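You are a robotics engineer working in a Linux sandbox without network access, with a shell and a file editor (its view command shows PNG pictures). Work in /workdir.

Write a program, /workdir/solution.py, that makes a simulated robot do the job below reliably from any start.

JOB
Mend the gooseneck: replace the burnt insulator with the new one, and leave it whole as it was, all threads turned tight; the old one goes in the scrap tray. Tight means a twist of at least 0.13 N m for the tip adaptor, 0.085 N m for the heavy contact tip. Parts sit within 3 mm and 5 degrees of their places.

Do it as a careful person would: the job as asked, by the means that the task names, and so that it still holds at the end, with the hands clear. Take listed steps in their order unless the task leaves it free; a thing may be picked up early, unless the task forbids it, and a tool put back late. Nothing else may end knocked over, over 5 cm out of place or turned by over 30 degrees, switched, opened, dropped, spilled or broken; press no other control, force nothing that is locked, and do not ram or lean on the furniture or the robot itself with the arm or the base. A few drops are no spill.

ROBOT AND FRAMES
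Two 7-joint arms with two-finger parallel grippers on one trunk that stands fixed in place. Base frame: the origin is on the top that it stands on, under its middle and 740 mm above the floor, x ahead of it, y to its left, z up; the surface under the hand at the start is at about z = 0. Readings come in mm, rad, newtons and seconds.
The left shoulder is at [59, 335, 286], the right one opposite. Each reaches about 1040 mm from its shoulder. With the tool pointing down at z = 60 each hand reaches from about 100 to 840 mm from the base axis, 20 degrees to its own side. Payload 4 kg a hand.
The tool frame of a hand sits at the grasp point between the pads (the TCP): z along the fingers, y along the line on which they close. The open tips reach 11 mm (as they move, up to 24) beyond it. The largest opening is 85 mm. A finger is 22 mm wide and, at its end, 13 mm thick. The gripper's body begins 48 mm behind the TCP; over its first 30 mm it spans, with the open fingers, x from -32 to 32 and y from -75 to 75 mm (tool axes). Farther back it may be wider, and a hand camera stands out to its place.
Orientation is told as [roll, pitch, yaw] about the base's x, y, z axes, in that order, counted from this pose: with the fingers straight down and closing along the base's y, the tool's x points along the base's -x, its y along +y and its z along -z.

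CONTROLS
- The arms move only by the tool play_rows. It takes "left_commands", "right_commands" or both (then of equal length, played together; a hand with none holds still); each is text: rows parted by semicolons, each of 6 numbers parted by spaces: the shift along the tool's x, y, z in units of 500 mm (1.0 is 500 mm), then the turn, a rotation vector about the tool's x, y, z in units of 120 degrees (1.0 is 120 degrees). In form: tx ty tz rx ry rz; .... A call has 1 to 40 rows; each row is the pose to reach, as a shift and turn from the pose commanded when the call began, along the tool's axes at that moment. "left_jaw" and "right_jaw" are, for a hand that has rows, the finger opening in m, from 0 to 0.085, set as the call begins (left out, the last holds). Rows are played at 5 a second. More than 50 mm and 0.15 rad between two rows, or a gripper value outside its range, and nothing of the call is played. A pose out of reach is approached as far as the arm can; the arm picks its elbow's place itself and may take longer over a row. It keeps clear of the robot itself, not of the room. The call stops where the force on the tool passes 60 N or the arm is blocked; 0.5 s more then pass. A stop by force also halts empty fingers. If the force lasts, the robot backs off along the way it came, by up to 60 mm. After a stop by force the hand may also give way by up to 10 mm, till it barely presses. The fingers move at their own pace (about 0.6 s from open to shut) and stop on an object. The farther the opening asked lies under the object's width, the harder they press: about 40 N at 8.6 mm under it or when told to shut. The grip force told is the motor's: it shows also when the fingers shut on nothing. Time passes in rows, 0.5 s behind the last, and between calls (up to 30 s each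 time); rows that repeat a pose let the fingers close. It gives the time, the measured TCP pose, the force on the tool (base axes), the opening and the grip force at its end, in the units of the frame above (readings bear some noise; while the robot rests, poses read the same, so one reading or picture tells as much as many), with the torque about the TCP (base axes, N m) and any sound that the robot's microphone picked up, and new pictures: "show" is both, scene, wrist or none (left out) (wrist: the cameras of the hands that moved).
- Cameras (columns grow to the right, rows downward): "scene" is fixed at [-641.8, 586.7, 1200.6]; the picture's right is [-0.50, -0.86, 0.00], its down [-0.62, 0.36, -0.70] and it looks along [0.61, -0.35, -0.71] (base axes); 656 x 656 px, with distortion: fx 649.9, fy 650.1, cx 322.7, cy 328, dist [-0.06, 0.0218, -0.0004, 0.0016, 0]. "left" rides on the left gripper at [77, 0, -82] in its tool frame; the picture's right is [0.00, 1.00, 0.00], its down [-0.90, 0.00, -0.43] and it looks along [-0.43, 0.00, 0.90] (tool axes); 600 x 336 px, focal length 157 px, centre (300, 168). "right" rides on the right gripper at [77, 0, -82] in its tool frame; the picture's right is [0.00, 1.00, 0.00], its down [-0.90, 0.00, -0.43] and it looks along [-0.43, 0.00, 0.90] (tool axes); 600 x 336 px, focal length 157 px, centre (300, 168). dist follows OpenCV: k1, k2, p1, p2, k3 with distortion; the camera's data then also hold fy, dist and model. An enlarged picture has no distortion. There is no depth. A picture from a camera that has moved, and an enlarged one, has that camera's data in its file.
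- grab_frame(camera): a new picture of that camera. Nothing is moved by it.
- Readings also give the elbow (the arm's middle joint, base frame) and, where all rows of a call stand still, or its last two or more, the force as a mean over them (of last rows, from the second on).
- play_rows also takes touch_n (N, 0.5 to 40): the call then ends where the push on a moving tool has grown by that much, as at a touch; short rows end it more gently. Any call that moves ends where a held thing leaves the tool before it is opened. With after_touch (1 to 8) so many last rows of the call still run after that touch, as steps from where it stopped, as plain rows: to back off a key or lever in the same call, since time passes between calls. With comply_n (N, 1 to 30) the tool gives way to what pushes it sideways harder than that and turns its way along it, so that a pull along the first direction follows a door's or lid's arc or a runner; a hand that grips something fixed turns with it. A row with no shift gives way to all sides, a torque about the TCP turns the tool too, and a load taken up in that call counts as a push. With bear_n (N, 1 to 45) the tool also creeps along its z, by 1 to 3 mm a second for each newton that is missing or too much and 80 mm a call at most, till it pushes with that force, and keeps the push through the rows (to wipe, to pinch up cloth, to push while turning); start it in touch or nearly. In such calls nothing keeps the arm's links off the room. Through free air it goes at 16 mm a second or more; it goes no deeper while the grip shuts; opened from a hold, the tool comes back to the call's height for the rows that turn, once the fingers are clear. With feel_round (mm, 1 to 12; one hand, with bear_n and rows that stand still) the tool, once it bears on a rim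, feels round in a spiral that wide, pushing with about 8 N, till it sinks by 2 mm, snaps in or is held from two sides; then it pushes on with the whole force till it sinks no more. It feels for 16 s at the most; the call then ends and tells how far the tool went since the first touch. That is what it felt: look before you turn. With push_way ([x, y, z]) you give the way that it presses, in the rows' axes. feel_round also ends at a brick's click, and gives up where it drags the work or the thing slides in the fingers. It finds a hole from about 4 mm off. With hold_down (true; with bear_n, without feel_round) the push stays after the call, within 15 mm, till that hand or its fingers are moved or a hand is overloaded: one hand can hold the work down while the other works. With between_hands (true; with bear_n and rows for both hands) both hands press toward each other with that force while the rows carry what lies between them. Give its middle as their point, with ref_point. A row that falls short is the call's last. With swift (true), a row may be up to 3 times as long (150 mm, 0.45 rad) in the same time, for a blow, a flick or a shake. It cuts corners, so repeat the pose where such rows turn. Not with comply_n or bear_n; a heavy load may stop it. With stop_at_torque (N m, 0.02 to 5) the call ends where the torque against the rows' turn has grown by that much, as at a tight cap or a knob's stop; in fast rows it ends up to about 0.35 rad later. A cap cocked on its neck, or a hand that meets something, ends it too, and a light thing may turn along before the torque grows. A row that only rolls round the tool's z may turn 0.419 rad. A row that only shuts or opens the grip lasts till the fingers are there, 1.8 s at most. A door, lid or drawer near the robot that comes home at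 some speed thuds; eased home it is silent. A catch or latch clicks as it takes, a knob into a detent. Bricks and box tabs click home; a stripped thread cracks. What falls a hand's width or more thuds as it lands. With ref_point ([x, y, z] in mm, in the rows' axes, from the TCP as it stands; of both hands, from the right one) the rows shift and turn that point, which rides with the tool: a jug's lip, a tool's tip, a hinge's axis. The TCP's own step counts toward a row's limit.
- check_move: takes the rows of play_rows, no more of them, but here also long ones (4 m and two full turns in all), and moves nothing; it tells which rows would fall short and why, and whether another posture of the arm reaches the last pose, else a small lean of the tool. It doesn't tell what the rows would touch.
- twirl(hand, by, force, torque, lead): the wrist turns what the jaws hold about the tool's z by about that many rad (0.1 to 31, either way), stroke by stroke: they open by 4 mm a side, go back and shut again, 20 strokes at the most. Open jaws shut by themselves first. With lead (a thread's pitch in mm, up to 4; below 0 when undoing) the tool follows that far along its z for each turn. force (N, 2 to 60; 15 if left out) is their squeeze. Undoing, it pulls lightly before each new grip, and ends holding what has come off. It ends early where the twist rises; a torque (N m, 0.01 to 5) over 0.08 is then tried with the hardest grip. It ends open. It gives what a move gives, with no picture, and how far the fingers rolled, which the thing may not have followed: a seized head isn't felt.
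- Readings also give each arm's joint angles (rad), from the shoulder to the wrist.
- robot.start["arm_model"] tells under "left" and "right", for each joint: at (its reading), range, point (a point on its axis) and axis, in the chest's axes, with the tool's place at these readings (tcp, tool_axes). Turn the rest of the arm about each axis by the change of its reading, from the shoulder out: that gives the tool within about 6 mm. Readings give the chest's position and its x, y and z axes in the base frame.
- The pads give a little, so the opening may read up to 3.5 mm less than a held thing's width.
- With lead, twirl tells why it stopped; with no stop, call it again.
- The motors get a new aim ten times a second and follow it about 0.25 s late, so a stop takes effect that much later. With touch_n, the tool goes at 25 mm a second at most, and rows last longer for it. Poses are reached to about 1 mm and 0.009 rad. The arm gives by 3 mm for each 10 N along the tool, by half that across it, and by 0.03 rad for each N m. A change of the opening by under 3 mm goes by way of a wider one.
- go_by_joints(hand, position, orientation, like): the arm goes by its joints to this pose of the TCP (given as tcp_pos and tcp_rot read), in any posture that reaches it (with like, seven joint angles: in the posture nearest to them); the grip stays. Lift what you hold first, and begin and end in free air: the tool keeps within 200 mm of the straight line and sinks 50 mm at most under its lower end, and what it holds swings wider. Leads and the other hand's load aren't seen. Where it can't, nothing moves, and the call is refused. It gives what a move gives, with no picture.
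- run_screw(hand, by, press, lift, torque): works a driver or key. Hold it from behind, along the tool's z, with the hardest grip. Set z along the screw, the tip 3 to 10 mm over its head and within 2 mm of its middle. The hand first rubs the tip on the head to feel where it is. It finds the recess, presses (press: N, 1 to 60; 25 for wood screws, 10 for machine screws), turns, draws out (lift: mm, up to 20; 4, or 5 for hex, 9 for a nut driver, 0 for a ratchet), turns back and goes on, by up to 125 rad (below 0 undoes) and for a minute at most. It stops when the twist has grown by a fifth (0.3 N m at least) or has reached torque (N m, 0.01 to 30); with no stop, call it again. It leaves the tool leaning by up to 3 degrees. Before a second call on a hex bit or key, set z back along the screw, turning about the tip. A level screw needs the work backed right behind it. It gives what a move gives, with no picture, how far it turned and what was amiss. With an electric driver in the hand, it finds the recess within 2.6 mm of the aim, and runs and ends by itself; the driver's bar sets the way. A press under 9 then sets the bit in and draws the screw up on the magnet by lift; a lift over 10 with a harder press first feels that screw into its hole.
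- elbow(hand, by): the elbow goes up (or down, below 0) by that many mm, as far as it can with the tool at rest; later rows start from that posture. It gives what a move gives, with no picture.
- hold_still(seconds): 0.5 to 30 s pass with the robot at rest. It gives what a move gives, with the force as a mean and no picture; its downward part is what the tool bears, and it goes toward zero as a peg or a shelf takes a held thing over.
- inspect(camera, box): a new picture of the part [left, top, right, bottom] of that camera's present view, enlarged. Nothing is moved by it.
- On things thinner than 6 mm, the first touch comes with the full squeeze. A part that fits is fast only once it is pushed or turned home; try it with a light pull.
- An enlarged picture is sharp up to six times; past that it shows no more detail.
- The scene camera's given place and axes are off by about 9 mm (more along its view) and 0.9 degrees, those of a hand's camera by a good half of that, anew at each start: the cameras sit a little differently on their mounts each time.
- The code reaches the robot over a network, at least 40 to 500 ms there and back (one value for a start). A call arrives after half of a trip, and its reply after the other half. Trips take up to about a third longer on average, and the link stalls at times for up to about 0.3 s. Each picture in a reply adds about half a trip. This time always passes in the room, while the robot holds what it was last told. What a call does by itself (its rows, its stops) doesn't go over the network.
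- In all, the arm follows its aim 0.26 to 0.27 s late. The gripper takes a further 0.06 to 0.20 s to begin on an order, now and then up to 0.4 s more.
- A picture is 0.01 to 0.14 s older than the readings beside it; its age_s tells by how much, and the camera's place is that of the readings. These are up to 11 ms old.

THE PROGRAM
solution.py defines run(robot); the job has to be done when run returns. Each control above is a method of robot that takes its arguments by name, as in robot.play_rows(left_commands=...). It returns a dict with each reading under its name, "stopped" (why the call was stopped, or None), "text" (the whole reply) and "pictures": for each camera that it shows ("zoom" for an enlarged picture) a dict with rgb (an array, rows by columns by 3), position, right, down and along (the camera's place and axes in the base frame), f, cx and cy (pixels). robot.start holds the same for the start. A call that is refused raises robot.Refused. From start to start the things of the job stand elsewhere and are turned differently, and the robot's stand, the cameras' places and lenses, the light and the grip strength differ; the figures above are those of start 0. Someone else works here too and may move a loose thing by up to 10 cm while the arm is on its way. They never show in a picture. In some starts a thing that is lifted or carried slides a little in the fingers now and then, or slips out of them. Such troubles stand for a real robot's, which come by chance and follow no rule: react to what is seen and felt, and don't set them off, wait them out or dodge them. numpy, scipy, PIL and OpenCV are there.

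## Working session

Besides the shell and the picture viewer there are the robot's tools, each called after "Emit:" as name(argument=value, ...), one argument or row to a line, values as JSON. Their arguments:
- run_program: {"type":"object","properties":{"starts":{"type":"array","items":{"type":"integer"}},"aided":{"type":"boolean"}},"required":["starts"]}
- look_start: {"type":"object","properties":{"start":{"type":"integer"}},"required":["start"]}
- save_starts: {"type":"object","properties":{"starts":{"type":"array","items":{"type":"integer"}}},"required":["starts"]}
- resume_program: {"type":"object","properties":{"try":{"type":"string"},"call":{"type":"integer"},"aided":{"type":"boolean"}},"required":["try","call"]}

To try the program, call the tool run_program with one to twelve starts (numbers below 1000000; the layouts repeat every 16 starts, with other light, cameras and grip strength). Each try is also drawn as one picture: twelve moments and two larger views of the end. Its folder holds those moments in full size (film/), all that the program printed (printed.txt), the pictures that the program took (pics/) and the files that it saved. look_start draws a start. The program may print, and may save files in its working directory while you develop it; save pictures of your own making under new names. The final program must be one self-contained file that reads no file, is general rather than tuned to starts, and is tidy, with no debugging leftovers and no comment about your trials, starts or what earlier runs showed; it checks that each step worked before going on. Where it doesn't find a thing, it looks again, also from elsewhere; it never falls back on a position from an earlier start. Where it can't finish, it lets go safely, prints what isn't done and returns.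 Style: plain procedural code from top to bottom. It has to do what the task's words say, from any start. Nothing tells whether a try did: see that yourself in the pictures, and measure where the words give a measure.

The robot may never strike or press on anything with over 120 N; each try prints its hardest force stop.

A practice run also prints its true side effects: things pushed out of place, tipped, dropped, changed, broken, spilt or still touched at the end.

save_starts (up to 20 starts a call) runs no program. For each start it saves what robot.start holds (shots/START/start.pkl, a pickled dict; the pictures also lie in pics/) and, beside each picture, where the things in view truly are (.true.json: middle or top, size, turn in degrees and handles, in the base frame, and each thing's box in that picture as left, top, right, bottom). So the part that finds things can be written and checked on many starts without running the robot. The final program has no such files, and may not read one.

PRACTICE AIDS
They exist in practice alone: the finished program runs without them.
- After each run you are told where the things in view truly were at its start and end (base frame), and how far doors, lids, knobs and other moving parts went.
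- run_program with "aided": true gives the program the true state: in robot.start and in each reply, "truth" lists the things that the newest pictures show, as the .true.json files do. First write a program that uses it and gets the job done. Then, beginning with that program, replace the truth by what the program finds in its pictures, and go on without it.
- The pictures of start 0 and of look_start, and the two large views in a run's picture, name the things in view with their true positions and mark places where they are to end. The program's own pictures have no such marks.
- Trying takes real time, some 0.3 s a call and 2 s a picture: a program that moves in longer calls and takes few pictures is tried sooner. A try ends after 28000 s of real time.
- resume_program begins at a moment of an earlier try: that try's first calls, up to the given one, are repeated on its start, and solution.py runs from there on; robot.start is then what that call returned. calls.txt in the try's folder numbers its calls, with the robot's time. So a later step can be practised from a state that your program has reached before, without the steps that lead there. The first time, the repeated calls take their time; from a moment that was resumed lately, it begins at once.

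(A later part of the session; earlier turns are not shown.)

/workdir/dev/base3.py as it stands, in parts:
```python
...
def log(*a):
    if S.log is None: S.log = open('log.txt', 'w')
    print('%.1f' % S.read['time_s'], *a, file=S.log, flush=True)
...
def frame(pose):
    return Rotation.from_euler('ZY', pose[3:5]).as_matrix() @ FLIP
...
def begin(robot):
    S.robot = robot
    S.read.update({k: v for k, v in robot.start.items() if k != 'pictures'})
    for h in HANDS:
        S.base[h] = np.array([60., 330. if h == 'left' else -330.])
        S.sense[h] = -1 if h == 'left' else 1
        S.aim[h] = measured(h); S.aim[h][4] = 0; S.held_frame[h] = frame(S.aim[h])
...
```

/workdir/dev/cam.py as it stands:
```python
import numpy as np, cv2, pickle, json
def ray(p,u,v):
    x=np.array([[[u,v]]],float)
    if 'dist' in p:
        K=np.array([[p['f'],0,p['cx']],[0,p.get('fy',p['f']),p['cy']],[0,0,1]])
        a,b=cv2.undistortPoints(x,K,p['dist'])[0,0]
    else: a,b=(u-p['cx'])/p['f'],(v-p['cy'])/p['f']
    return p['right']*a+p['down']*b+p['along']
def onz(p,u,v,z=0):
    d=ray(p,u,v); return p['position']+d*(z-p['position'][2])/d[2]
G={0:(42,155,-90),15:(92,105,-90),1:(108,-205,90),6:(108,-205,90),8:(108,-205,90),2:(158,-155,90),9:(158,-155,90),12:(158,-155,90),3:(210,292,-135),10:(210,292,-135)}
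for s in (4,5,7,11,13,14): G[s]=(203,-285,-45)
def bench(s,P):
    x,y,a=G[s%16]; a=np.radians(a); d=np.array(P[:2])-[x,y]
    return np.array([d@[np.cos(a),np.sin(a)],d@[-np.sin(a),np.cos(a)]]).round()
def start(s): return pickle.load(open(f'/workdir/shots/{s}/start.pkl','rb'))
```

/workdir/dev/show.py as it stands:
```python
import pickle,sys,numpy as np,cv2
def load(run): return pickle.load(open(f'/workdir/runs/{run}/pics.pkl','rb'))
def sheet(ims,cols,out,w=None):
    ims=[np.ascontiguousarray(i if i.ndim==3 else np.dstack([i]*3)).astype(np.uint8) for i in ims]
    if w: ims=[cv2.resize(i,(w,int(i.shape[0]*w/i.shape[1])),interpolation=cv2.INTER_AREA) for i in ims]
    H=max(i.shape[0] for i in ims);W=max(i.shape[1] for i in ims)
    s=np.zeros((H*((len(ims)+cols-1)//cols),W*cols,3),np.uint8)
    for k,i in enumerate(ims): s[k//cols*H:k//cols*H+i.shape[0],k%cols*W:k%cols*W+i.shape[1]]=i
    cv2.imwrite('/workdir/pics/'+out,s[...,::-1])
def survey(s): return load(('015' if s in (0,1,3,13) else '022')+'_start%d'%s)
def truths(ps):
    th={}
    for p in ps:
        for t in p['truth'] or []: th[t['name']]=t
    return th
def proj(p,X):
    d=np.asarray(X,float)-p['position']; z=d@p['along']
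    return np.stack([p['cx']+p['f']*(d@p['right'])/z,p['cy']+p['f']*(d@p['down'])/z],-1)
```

View /workdir/pics/m1.png

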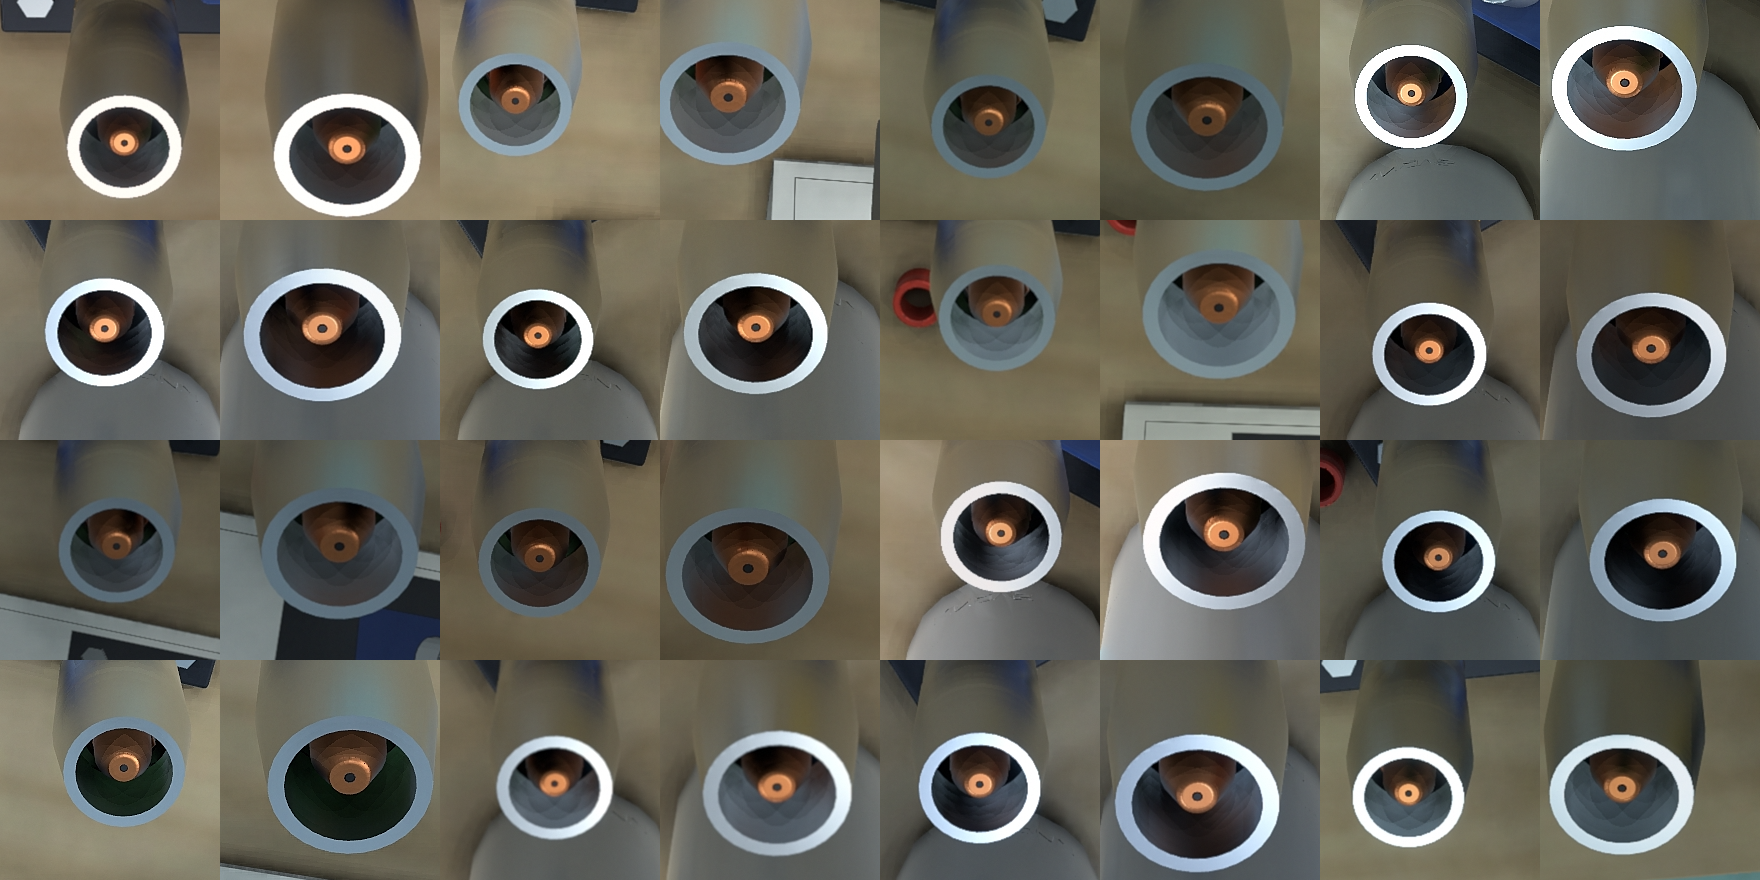

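```bash
mkdir -p /workdir/src; cd /workdir; cat > src/1_head.py <<'E'
"""Mends the gooseneck: swaps its burnt insulator for the new one.

One arm takes off the nozzle and the spatter guard, unscrews the "head" (adaptor, diffuser and
contact tip in one piece), stands it in the guard, swaps the insulators and builds all up again.
The other arm helps with what lies out of the first one's reach.

Lengths are in mm, angles in rad. A pose of a hand is [x, y, z, yaw, pitch] of its TCP.
A place of a part is [x, y, z, heading, lean]: the middle of its foot and the way its axis points.
"""
import re
from types import SimpleNamespace

import cv2
import numpy as np
from scipy.optimize import least_squares
from scipy.spatial.transform import Rotation

HANDS = ('left', 'right')
TURN = 2 * np.pi
HEX = TURN / 6
DOWN = np.diag([-1.0, 1.0, -1.0])
UP = np.array([0.0, 0.0, 1.0])

# Ranges of log(red/green), log(blue/green) and log(brightness), counted from the bench's wood.
COLOURS = {
    'wood': ((-0.06, 0.07), (-0.14, 0.10), (-1.0, 0.6)),
    'plate': ((-0.30, -0.13), (0.26, 0.47), (-2.0, -0.45)),
    'blue': ((-0.80, -0.22), (0.50, 1.20), (-1.3, 0.4)),
    'yellow': ((-0.05, 0.22), (-1.60, -0.25), (-1.3, 0.7)),
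    'white': ((-0.22, -0.05), (0.10, 0.36), (-0.4, 1.3)),
    'steel': ((-0.35, -0.02), (0.10, 0.50), (-0.6, 1.5)),
    'red': ((0.22, 1.60), (-0.05, 0.50), (-1.9, 0.6)),
    'green': ((-0.90, -0.20), (-0.25, 0.19), (-1.7, 0.6)),
    'copper': ((0.15, 0.80), (-0.50, 0.08), (-1.5, 0.9)),
    'burnt': ((-0.08, 0.30), (0.08, 0.36), (-1.9, -0.4)),
}

# shape: stretches (from height, radius, to height, radius, colour) along the axis; bore: radius
# of the opening on top; home: height of the foot on the gooseneck; grip: height of the TCP over
# the foot; width: between the pads there; lip: where the finger ends go on the lying part.
PARTS = {
    'nozzle': SimpleNamespace(shape=[(0, 14, 62, 14, 'steel'), (62, 14, 80, 11.5, 'steel')],
                              bore=9, home=125, grip=65, width=28, lip=30),
    'guard': SimpleNamespace(shape=[(0, 10.3, 14, 10.3, 'green')],
                             bore=7.7, home=171, grip=26.5, width=20.4, lip=0),
    'head': SimpleNamespace(shape=[(12, 9, 23, 9, 'yellow'), (23, 9.2, 41, 9.2, 'white'),
                                   (41, 6.5, 58, 6.5, 'copper'), (58, 5.8, 72.5, 3.5, 'copper')],
                            bore=0, home=130, grip=68.5, width=12, lip=22),
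    'burnt insulator': SimpleNamespace(shape=[(0, 10.5, 16, 10.5, 'burnt')],
                                       bore=0, home=125, grip=26.5, width=20.8, lip=0),
    'new insulator': SimpleNamespace(shape=[(0, 10.5, 16, 10.5, 'red')],
                                     bore=7.5, home=125, grip=26.5, width=20.8, lip=0),
}

CELL = 5
GRID = np.stack(np.meshgrid(np.arange(-400, 900, CELL), np.arange(-800, 800, CELL),
                            indexing='ij'), -1).astype(float)

S = SimpleNamespace()  # what is known of the robot and the bench; filled by begin()


class Setback(Exception):
    """A try that failed and may be made again."""


class Unfinished(Exception):
    """The job can't go on."""


def unit(vectors):
    return vectors / (np.linalg.norm(vectors, axis=-1, keepdims=True) + 1e-9)


def toward(angle):
    return np.array([np.cos(angle), np.sin(angle), 0.0])


def lattice(*ranges):
    """All combinations of the given values, one to a row."""
    return np.stack(np.meshgrid(*ranges, indexing='ij'), -1).reshape(-1, len(ranges)).astype(float)


def placed(points, site):
    """Points given in the frame of a thing at site = (x, y, yaw), in the base frame."""
    return Rotation.from_euler('z', site[2]).apply(points) + [site[0], site[1], 0]


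E
cat > src/2_see.py <<'E'
# ---------------------------------------------------------------- pictures

def log_colour(rgb):
    level = np.log(cv2.GaussianBlur(rgb.astype(np.float32), (0, 0), 0.6) + 6)
    return np.dstack([level[..., 0] - level[..., 1], level[..., 2] - level[..., 1], level.mean(-1)])


def wood_colour(views):
    """The bench's colour as one camera sees it: the large, mildly warm share of its pictures."""
    colours = np.concatenate([view.colour[::3, ::3].reshape(-1, 3) for view in views])
    warmth = colours[:, 0] - colours[:, 1]
    chosen = (warmth > 0.05) & (warmth < 0.6)
    for _ in range(4):
        if not chosen.any():
            raise Unfinished('the bench is not in sight')
        wood = np.median(colours[chosen], 0)
        chosen = np.abs(warmth - wood[0] + wood[1]) < 0.1
    return wood


def make_view(hand, picture):
    return SimpleNamespace(
        hand=hand, colour=log_colour(picture['rgb']), f=picture['f'],
        position=np.array(picture['position'], float),
        centre=np.array([picture['cx'], picture['cy']]) - 0.5,
        axes=np.column_stack([picture['right'], picture['down'], picture['along']]))


def mask(view, colour):
    low, high = (np.array(COLOURS[colour]).T + S.wood[view.hand]).astype(float)
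    return cv2.inRange(view.colour, low, high).astype(np.float32) / 255


def camera(view, mount=None):
    """Place and axes of a view's camera, with the error of its mount taken out."""
    mount = S.mount[view.hand] if mount is None else mount
    return view.position + view.axes @ mount[:3], view.axes @ Rotation.from_rotvec(mount[3:]).as_matrix()


def project(view, points, mount=None):
    position, axes = camera(view, mount)
    seen = (points - position) @ axes
    return seen[..., :2] / np.maximum(seen[..., 2:], 1e-2) * view.f + view.centre


def sample(image, pixels):
    pixels = np.clip(pixels, -9, 9999).astype(np.float32)
    return cv2.remap(image, pixels[..., 0], pixels[..., 1], cv2.INTER_LINEAR)


# ---------------------------------------------------------------- large things on the bench

def layer(views, colour, height):
    """For each cell at that height, the share of the views that show the colour there."""
    points = np.dstack([GRID, np.full(GRID.shape[:2], float(height))])
    hits, count = 0, 0
    for view in views:
        pixels = project(view, points)
        open_view = np.ones(view.colour.shape[:2], np.float32)
        open_view[200:] = 0  # the hand's own fingers
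        hits += sample(mask(view, colour) * open_view, pixels)
        count += sample(open_view, pixels)
    return hits / (count + 0.3)


def match(views, pattern, yaws, near=None, within=np.inf):
    """The site (x, y, yaw) at which a pattern of (colour, weight, points) fits best, and its score."""
    pad = 60
    layers = {(colour, z): np.pad(layer(views, colour, z), pad)
              for colour, _, points in pattern for z in set(points[:, 2])}
    rows, columns = GRID.shape[:2]
    allowed = True if near is None else np.linalg.norm(GRID - near[:2], axis=-1) < within
    best, best_score = None, -np.inf
    for yaw in yaws:
        score = np.zeros((rows, columns), np.float32)
        for colour, weight, points in pattern:
            shifts = np.round(placed(points, (0, 0, yaw))[:, :2] / CELL).astype(int) + pad
            for (i, j), z in zip(shifts, points[:, 2]):
                score += weight / len(points) * layers[colour, z][i:i + rows, j:j + columns]
        cell = np.unravel_index(np.argmax(np.where(allowed, score, -9)), score.shape)
        if score[cell] > best_score:
            best, best_score = np.r_[GRID[cell], yaw], score[cell]
    return best, best_score


def border(left, right, half_width, z):
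    """Points round a rectangle."""
    return np.vstack([lattice(np.linspace(left, right, 9), [-half_width, half_width], [z]),
                      lattice([left, right], np.linspace(-half_width, half_width, 7), [z])])


def find_gooseneck(views, near=None):
    """Site of the nozzle's axis, found by the black plate and its blue block."""
    pattern = [('plate', 0.3, border(-42, 116, 39, 10)), ('wood', 0.3, border(-56, 130, 53, 0)),
               ('blue', 0.4, lattice([60, 70, 80], [-15, 0, 15], [35]))]
    yaws = np.arange(0, TURN, 0.05) if near is None else near[2] + np.arange(-0.2, 0.2, 0.01)
    site, score = match(views, pattern, yaws, near, 30)
    note('gooseneck', site, score)
    return site if score > 0.35 else None


def find_tray(views):
    pattern = [('yellow', 1.0, np.vstack([border(-54, 54, 39, 15), border(-25, 25, 15, 15)])),
               ('yellow', -1.0, border(-78, 78, 63, 15))]
    site, score = match(views, pattern, np.arange(0, np.pi, 0.1))
    note('tray', site, score)
    return site if score > 0.3 else None


def sheet(across, rises):
    """Points on the leaflet's leaning sheet, counted from the middle of its lower edge."""
    grid = lattice(across, rises)
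    return np.column_stack([grid[:, 0], 0.5 * grid[:, 1], grid[:, 1]])


def find_leaflet(views):
    inside = sheet(np.linspace(-200, 200, 9), [10, 90, 170, 250])
    before = lattice(np.linspace(-200, 200, 9), [-12], [0])
    beside = sheet([-225, 225], [10, 90, 170])
    pattern = [('white', 0.6, inside), ('wood', -1.0, inside), ('wood', 0.3, before), ('wood', 0.1, beside)]
    site, score = match(views, pattern, np.arange(0, TURN, 0.05), S.neck, 650)
    note('leaflet', site, score)
    return site if score > 0.4 else None


def bare_wood(views):
    """For each cell, how far the bare bench reaches around it."""
    points = np.dstack([GRID, np.zeros(GRID.shape[:2])])
    bare = np.zeros(GRID.shape[:2], bool)
    for view in views:
        wood = cv2.erode(mask(view, 'wood'), np.ones((3, 3)))
        bare |= sample(wood, project(view, points)) > 0.9
    return cv2.distanceTransform(bare.astype(np.uint8), cv2.DIST_L2, 5) * CELL


# ---------------------------------------------------------------- the parts

def axis_of(places):
    heading, lean = places[..., 3], places[..., 4]
    return np.stack([np.sin(lean) * np.cos(heading), np.sin(lean) * np.sin(heading), np.cos(lean)], -1)


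def length_of(name):
    return PARTS[name].shape[-1][2]


def point_on(place, height):
    return place[..., :3] + height * axis_of(place)


def contour(name, standing):
    """Points on a part's outline: height, radius, angle from the camera's side, the outward
    direction (along the radius, along the axis) and the colour within."""
    part = PARTS[name]
    _, _, top, top_radius, top_colour = part.shape[-1]
    foot, foot_radius, _, _, foot_colour = part.shape[0]
    around, half = np.arange(0, TURN, TURN / 20), np.linspace(-1.3, 1.3, 8)
    points = [(top, part.bore, a, -1, 0, top_colour) for a in around if standing and part.bore]
    if standing and name == 'nozzle':  # its sides mirror the bench, only the rim shows
        return points + [(top, top_radius, a, 1, 0, top_colour) for a in around]
    points += [(top - 0.3, top_radius - 0.3, np.pi + a, 1, 1, top_colour) for a in half]
    points += [(foot + 0.3, foot_radius - 0.3, a, 1, -1, foot_colour) for a in half]
    for low, low_radius, high, high_radius, colour in part.shape:
        for share in np.linspace(0.15, 0.85, 3 + int(high - low) // 12):
            height, radius = low + share * (high - low), low_radius + share * (high_radius - low_radius)
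            points += [(height, radius, a, 1, 0, colour) for a in (-np.pi / 2, np.pi / 2)]
    return points


def likeness(view, name, places, span):
    """From 0 to 1 for each place: how well the part's outline, looked at span mm to both
    sides, parts its own colour from another one."""
    points = contour(name, np.cos(places[0, 4]) > 0.7)
    height, radius, angle, outward, onward = (np.array([p[k] for p in points])[:, None] for k in range(5))
    colours = np.array([p[5] for p in points])
    eye = camera(view)[0]
    reach = max(1.2, span * view.f / np.linalg.norm(point_on(places, length_of(name)).mean(0) - eye))
    image = cv2.GaussianBlur(view.colour, (0, 0), 0.45 * reach)
    masks = {colour: cv2.GaussianBlur(mask(view, colour), (0, 0), 0.45 * reach) for colour in set(colours)}
    scores = []
    for batch in np.array_split(places, len(places) // 8000 + 1):
        axis = axis_of(batch)[:, None]
        sight = eye - point_on(batch, length_of(name) / 2)[:, None]
        facing = (sight * axis).sum(-1, keepdims=True)
        near_side = unit(sight - facing * axis) * np.where(facing > 0, 1, -1)
        radial = np.cos(angle) * near_side + np.sin(angle) * np.cross(axis, near_side)
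        edge = batch[:, None, :3] + height * axis + radius * radial
        pixels = project(view, edge)
        normal = reach * unit(project(view, edge + 0.1 * (outward * radial + onward * axis)) - pixels)
        step = np.linalg.norm(sample(image, pixels + normal) - sample(image, pixels - normal), axis=-1)
        for colour, own in masks.items():
            here = colours == colour
            step[:, here] = np.tanh(step[:, here] / 0.3) * sample(own, (pixels - normal)[:, here])
        scores.append(step.mean(1))
    return np.concatenate(scores)


def fit(views, name, places, moves, span=1.0):
    """The best of these places, bettered along the given moves, and its likeness."""
    moves = np.array(moves, float)
    steps = lattice(*[[-1, 0, 1]] * len(moves)) @ moves
    for scale in (1, 1, 1, 0.5, 0.5, 0.25, 0.25, 0.12):
        scores = np.mean([likeness(view, name, places, max(0.6, span * scale)) for view in views], 0)
        best = places[np.argmax(scores)]
        places = best + scale * steps
    return best, scores.max()


E
cat > dev/tsee.py <<'E'
import sys,time; sys.path.insert(0,'dev')
from show import *
from cam import G
src=open('src/1_head.py').read()+open('src/2_see.py').read()
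exec(src)
np.set_printoptions(precision=2,suppress=True,linewidth=200)
last={}
def note(*a): last[a[0]]=a[1:]
def setup(ps):
    S.mount={h:np.zeros(6) for h in HANDS}
    vs=[make_view(p['hand'],p) for p in ps]
    for v,p in zip(vs,ps): v.tag=p['tag']; v.rgb=p['rgb']; v.truth=p['truth']; v.read=p['read']
    S.wood={h:wood_colour([v for v in vs if v.hand==h and v.f<200][:3]) for h in set(v.hand for v in vs)}
    return vs
E
cat > dev/t1.py <<'E'
exec(open('dev/tsee.py').read())
ims=[]
w=lambda a:(a+180)%360-180
for s in range(16):
    ps=survey(s); th=truths(ps); vs=setup(ps); t=time.time()
    sv=[v for v in vs if v.tag=='survey']; al=[v for v in vs if v.f<200]
    g=find_gooseneck(sv); o='%2d neck %s %4.1f %.2f'%(s,g[:2]-G[s][:2],w(np.degrees(g[2])-G[s][2]),last['gooseneck'][1])
    S.neck=g
    g2=find_gooseneck(al,g); o+=' > %s %4.1f'%(g2[:2]-G[s][:2],w(np.degrees(g2[2])-G[s][2]))
    tr=th.get('scrap tray',th.get('scrap')); tc=tr.get('centre',tr.get('top'))
    find_tray(al); g,sc=last['tray']; o+=' tray %s %.2f'%(g[:2]-tc[:2],sc)
    L=th['leaflet']; la=np.radians(L['yaw']); edge=placed(np.array([[0,-96.5,0]]),(*L['centre'][:2],la))[0]
    for vv in (sv,al):
        find_leaflet(vv); g,sc=last['leaflet']; o+=' leaf %s %.0f %.2f'%(placed(np.array([[*(g[:2]-edge[:2]),0]]),(0,0,-la))[0,:2].round(),w(np.degrees(g[2]-la)),sc)
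    d=bare_wood(al); ims.append(np.clip(d*4+(d>0)*60,0,255)[::-1,::-1])
    print(o,'%.1fs'%(time.time()-t))
sheet(ims,6,'m1.png')
E
python3 dev/t1.py
```

```text
 0 neck [  58. -115.] -129.6 0.56 > [  63. -110.] -126.2 tray [-2. -1.] 0.79 leaf [384. 325.] -13 0.77 leaf [384. 325.] -13 0.77 4.5s
 1 neck [2. 5.]  4.5 0.66 > [2. 5.]  2.2 tray [-7. 10.] 0.77 leaf [-157. -340.] 178 0.62 leaf [-127. -335.] 178 0.58 4.4s
 2 neck [2. 0.]  1.7 0.71 > [-3. -5.] -0.0 tray [-2.  1.] 0.79 leaf [-133. -477.] -166 0.61 leaf [-128. -476.] -166 0.60 4.0s
 3 neck [ 5. -2.] -4.4 0.66 > [5. 3.] -0.4 tray [7. 1.] 0.94 leaf [-2.  3.] -1 0.77 leaf [-9.  1.] -1 0.79 3.9s
 4 neck [-3.  0.]  0.1 0.72 > [-3.  0.]  0.1 tray [ 3. -3.] 0.91 leaf [260. 340.] -4 0.68 leaf [225. 342.] -4 0.66 4.6s
 5 neck [2. 5.]  0.1 0.74 > [-3.  5.]  0.1 tray [2. 0.] 0.90 leaf [-2.  4.] -2 0.74 leaf [-2.  4.] -2 0.75 4.0s
 6 neck [-3.  0.]  1.7 0.73 > [2. 0.]  1.7 tray [-1. -3.] 0.84 leaf [  11. -357.] 174 0.67 leaf [ 1. -5.] -0 0.66 3.7s
 7 neck [-3.  5.]  0.1 0.70 > [-3.  5.]  0.1 tray [0. 2.] 0.88 leaf [4. 3.] -0 0.71 leaf [-7.  1.] -0 0.74 3.8s
 8 neck [-3.  0.]  1.7 0.69 > [-3.  0.] -1.2 tray [-1.  1.] 0.89 leaf [ 0. -3.] 0 0.73 leaf [ 0. -3.] 0 0.73 3.8s
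 9 neck [ 2. -5.]  4.5 0.64 > [2. 0.]  1.7 tray [-6.  3.] 0.81 leaf [ 177. -420.] -171 0.67 leaf [-158. -474.] -171 0.65 3.6s
10 neck [0. 3.] -4.4 0.64 > [0. 3.] -0.4 tray [-2. -5.] 0.86 leaf [-0. -1.] -0 0.79 leaf [-4.  2.] -0 0.78 3.9s
11 neck [-3.  5.]  0.1 0.78 > [-3.  0.]  0.1 tray [0. 5.] 0.94 leaf [-3.  4.] -1 0.85 leaf [-10.   5.] -1 0.84 4.1s
12 neck [-3. -5.]  1.7 0.64 > [2. 0.]  1.7 tray [-6.  3.] 0.72 leaf [-4.  3.] 1 0.70 leaf [-4.  3.] 1 0.71 3.7s
13 neck [2. 0.]  0.1 0.73 > [-3.  5.]  0.1 tray [1. 4.] 0.89 leaf [-4.  3.] -0 0.75 leaf [-4.  3.] -0 0.80 3.9s
14 neck [-8.  0.]  0.1 0.68 > [-3.  0.] -0.4 tray [ 2. -4.] 0.81 leaf [ 2. -1.] -0 0.74 leaf [ 2. -1.] -0 0.74 3.7s
15 neck [-2.  5.]  7.9 0.59 > [-2.  5.] -1.9 tray [0. 4.] 0.85 leaf [109. 426.] -1 0.74 leaf [159. 426.] -1 0.74 3.6sTraceback (most recent call last):
  File "/workdir/dev/t1.py", line 17, in <module>
    sheet(ims,6,'m1.png')
    ~~~~~^^^^^^^^^^^^^^^^
TypeError: sheet() takes 2 positional arguments but 3 were given
```

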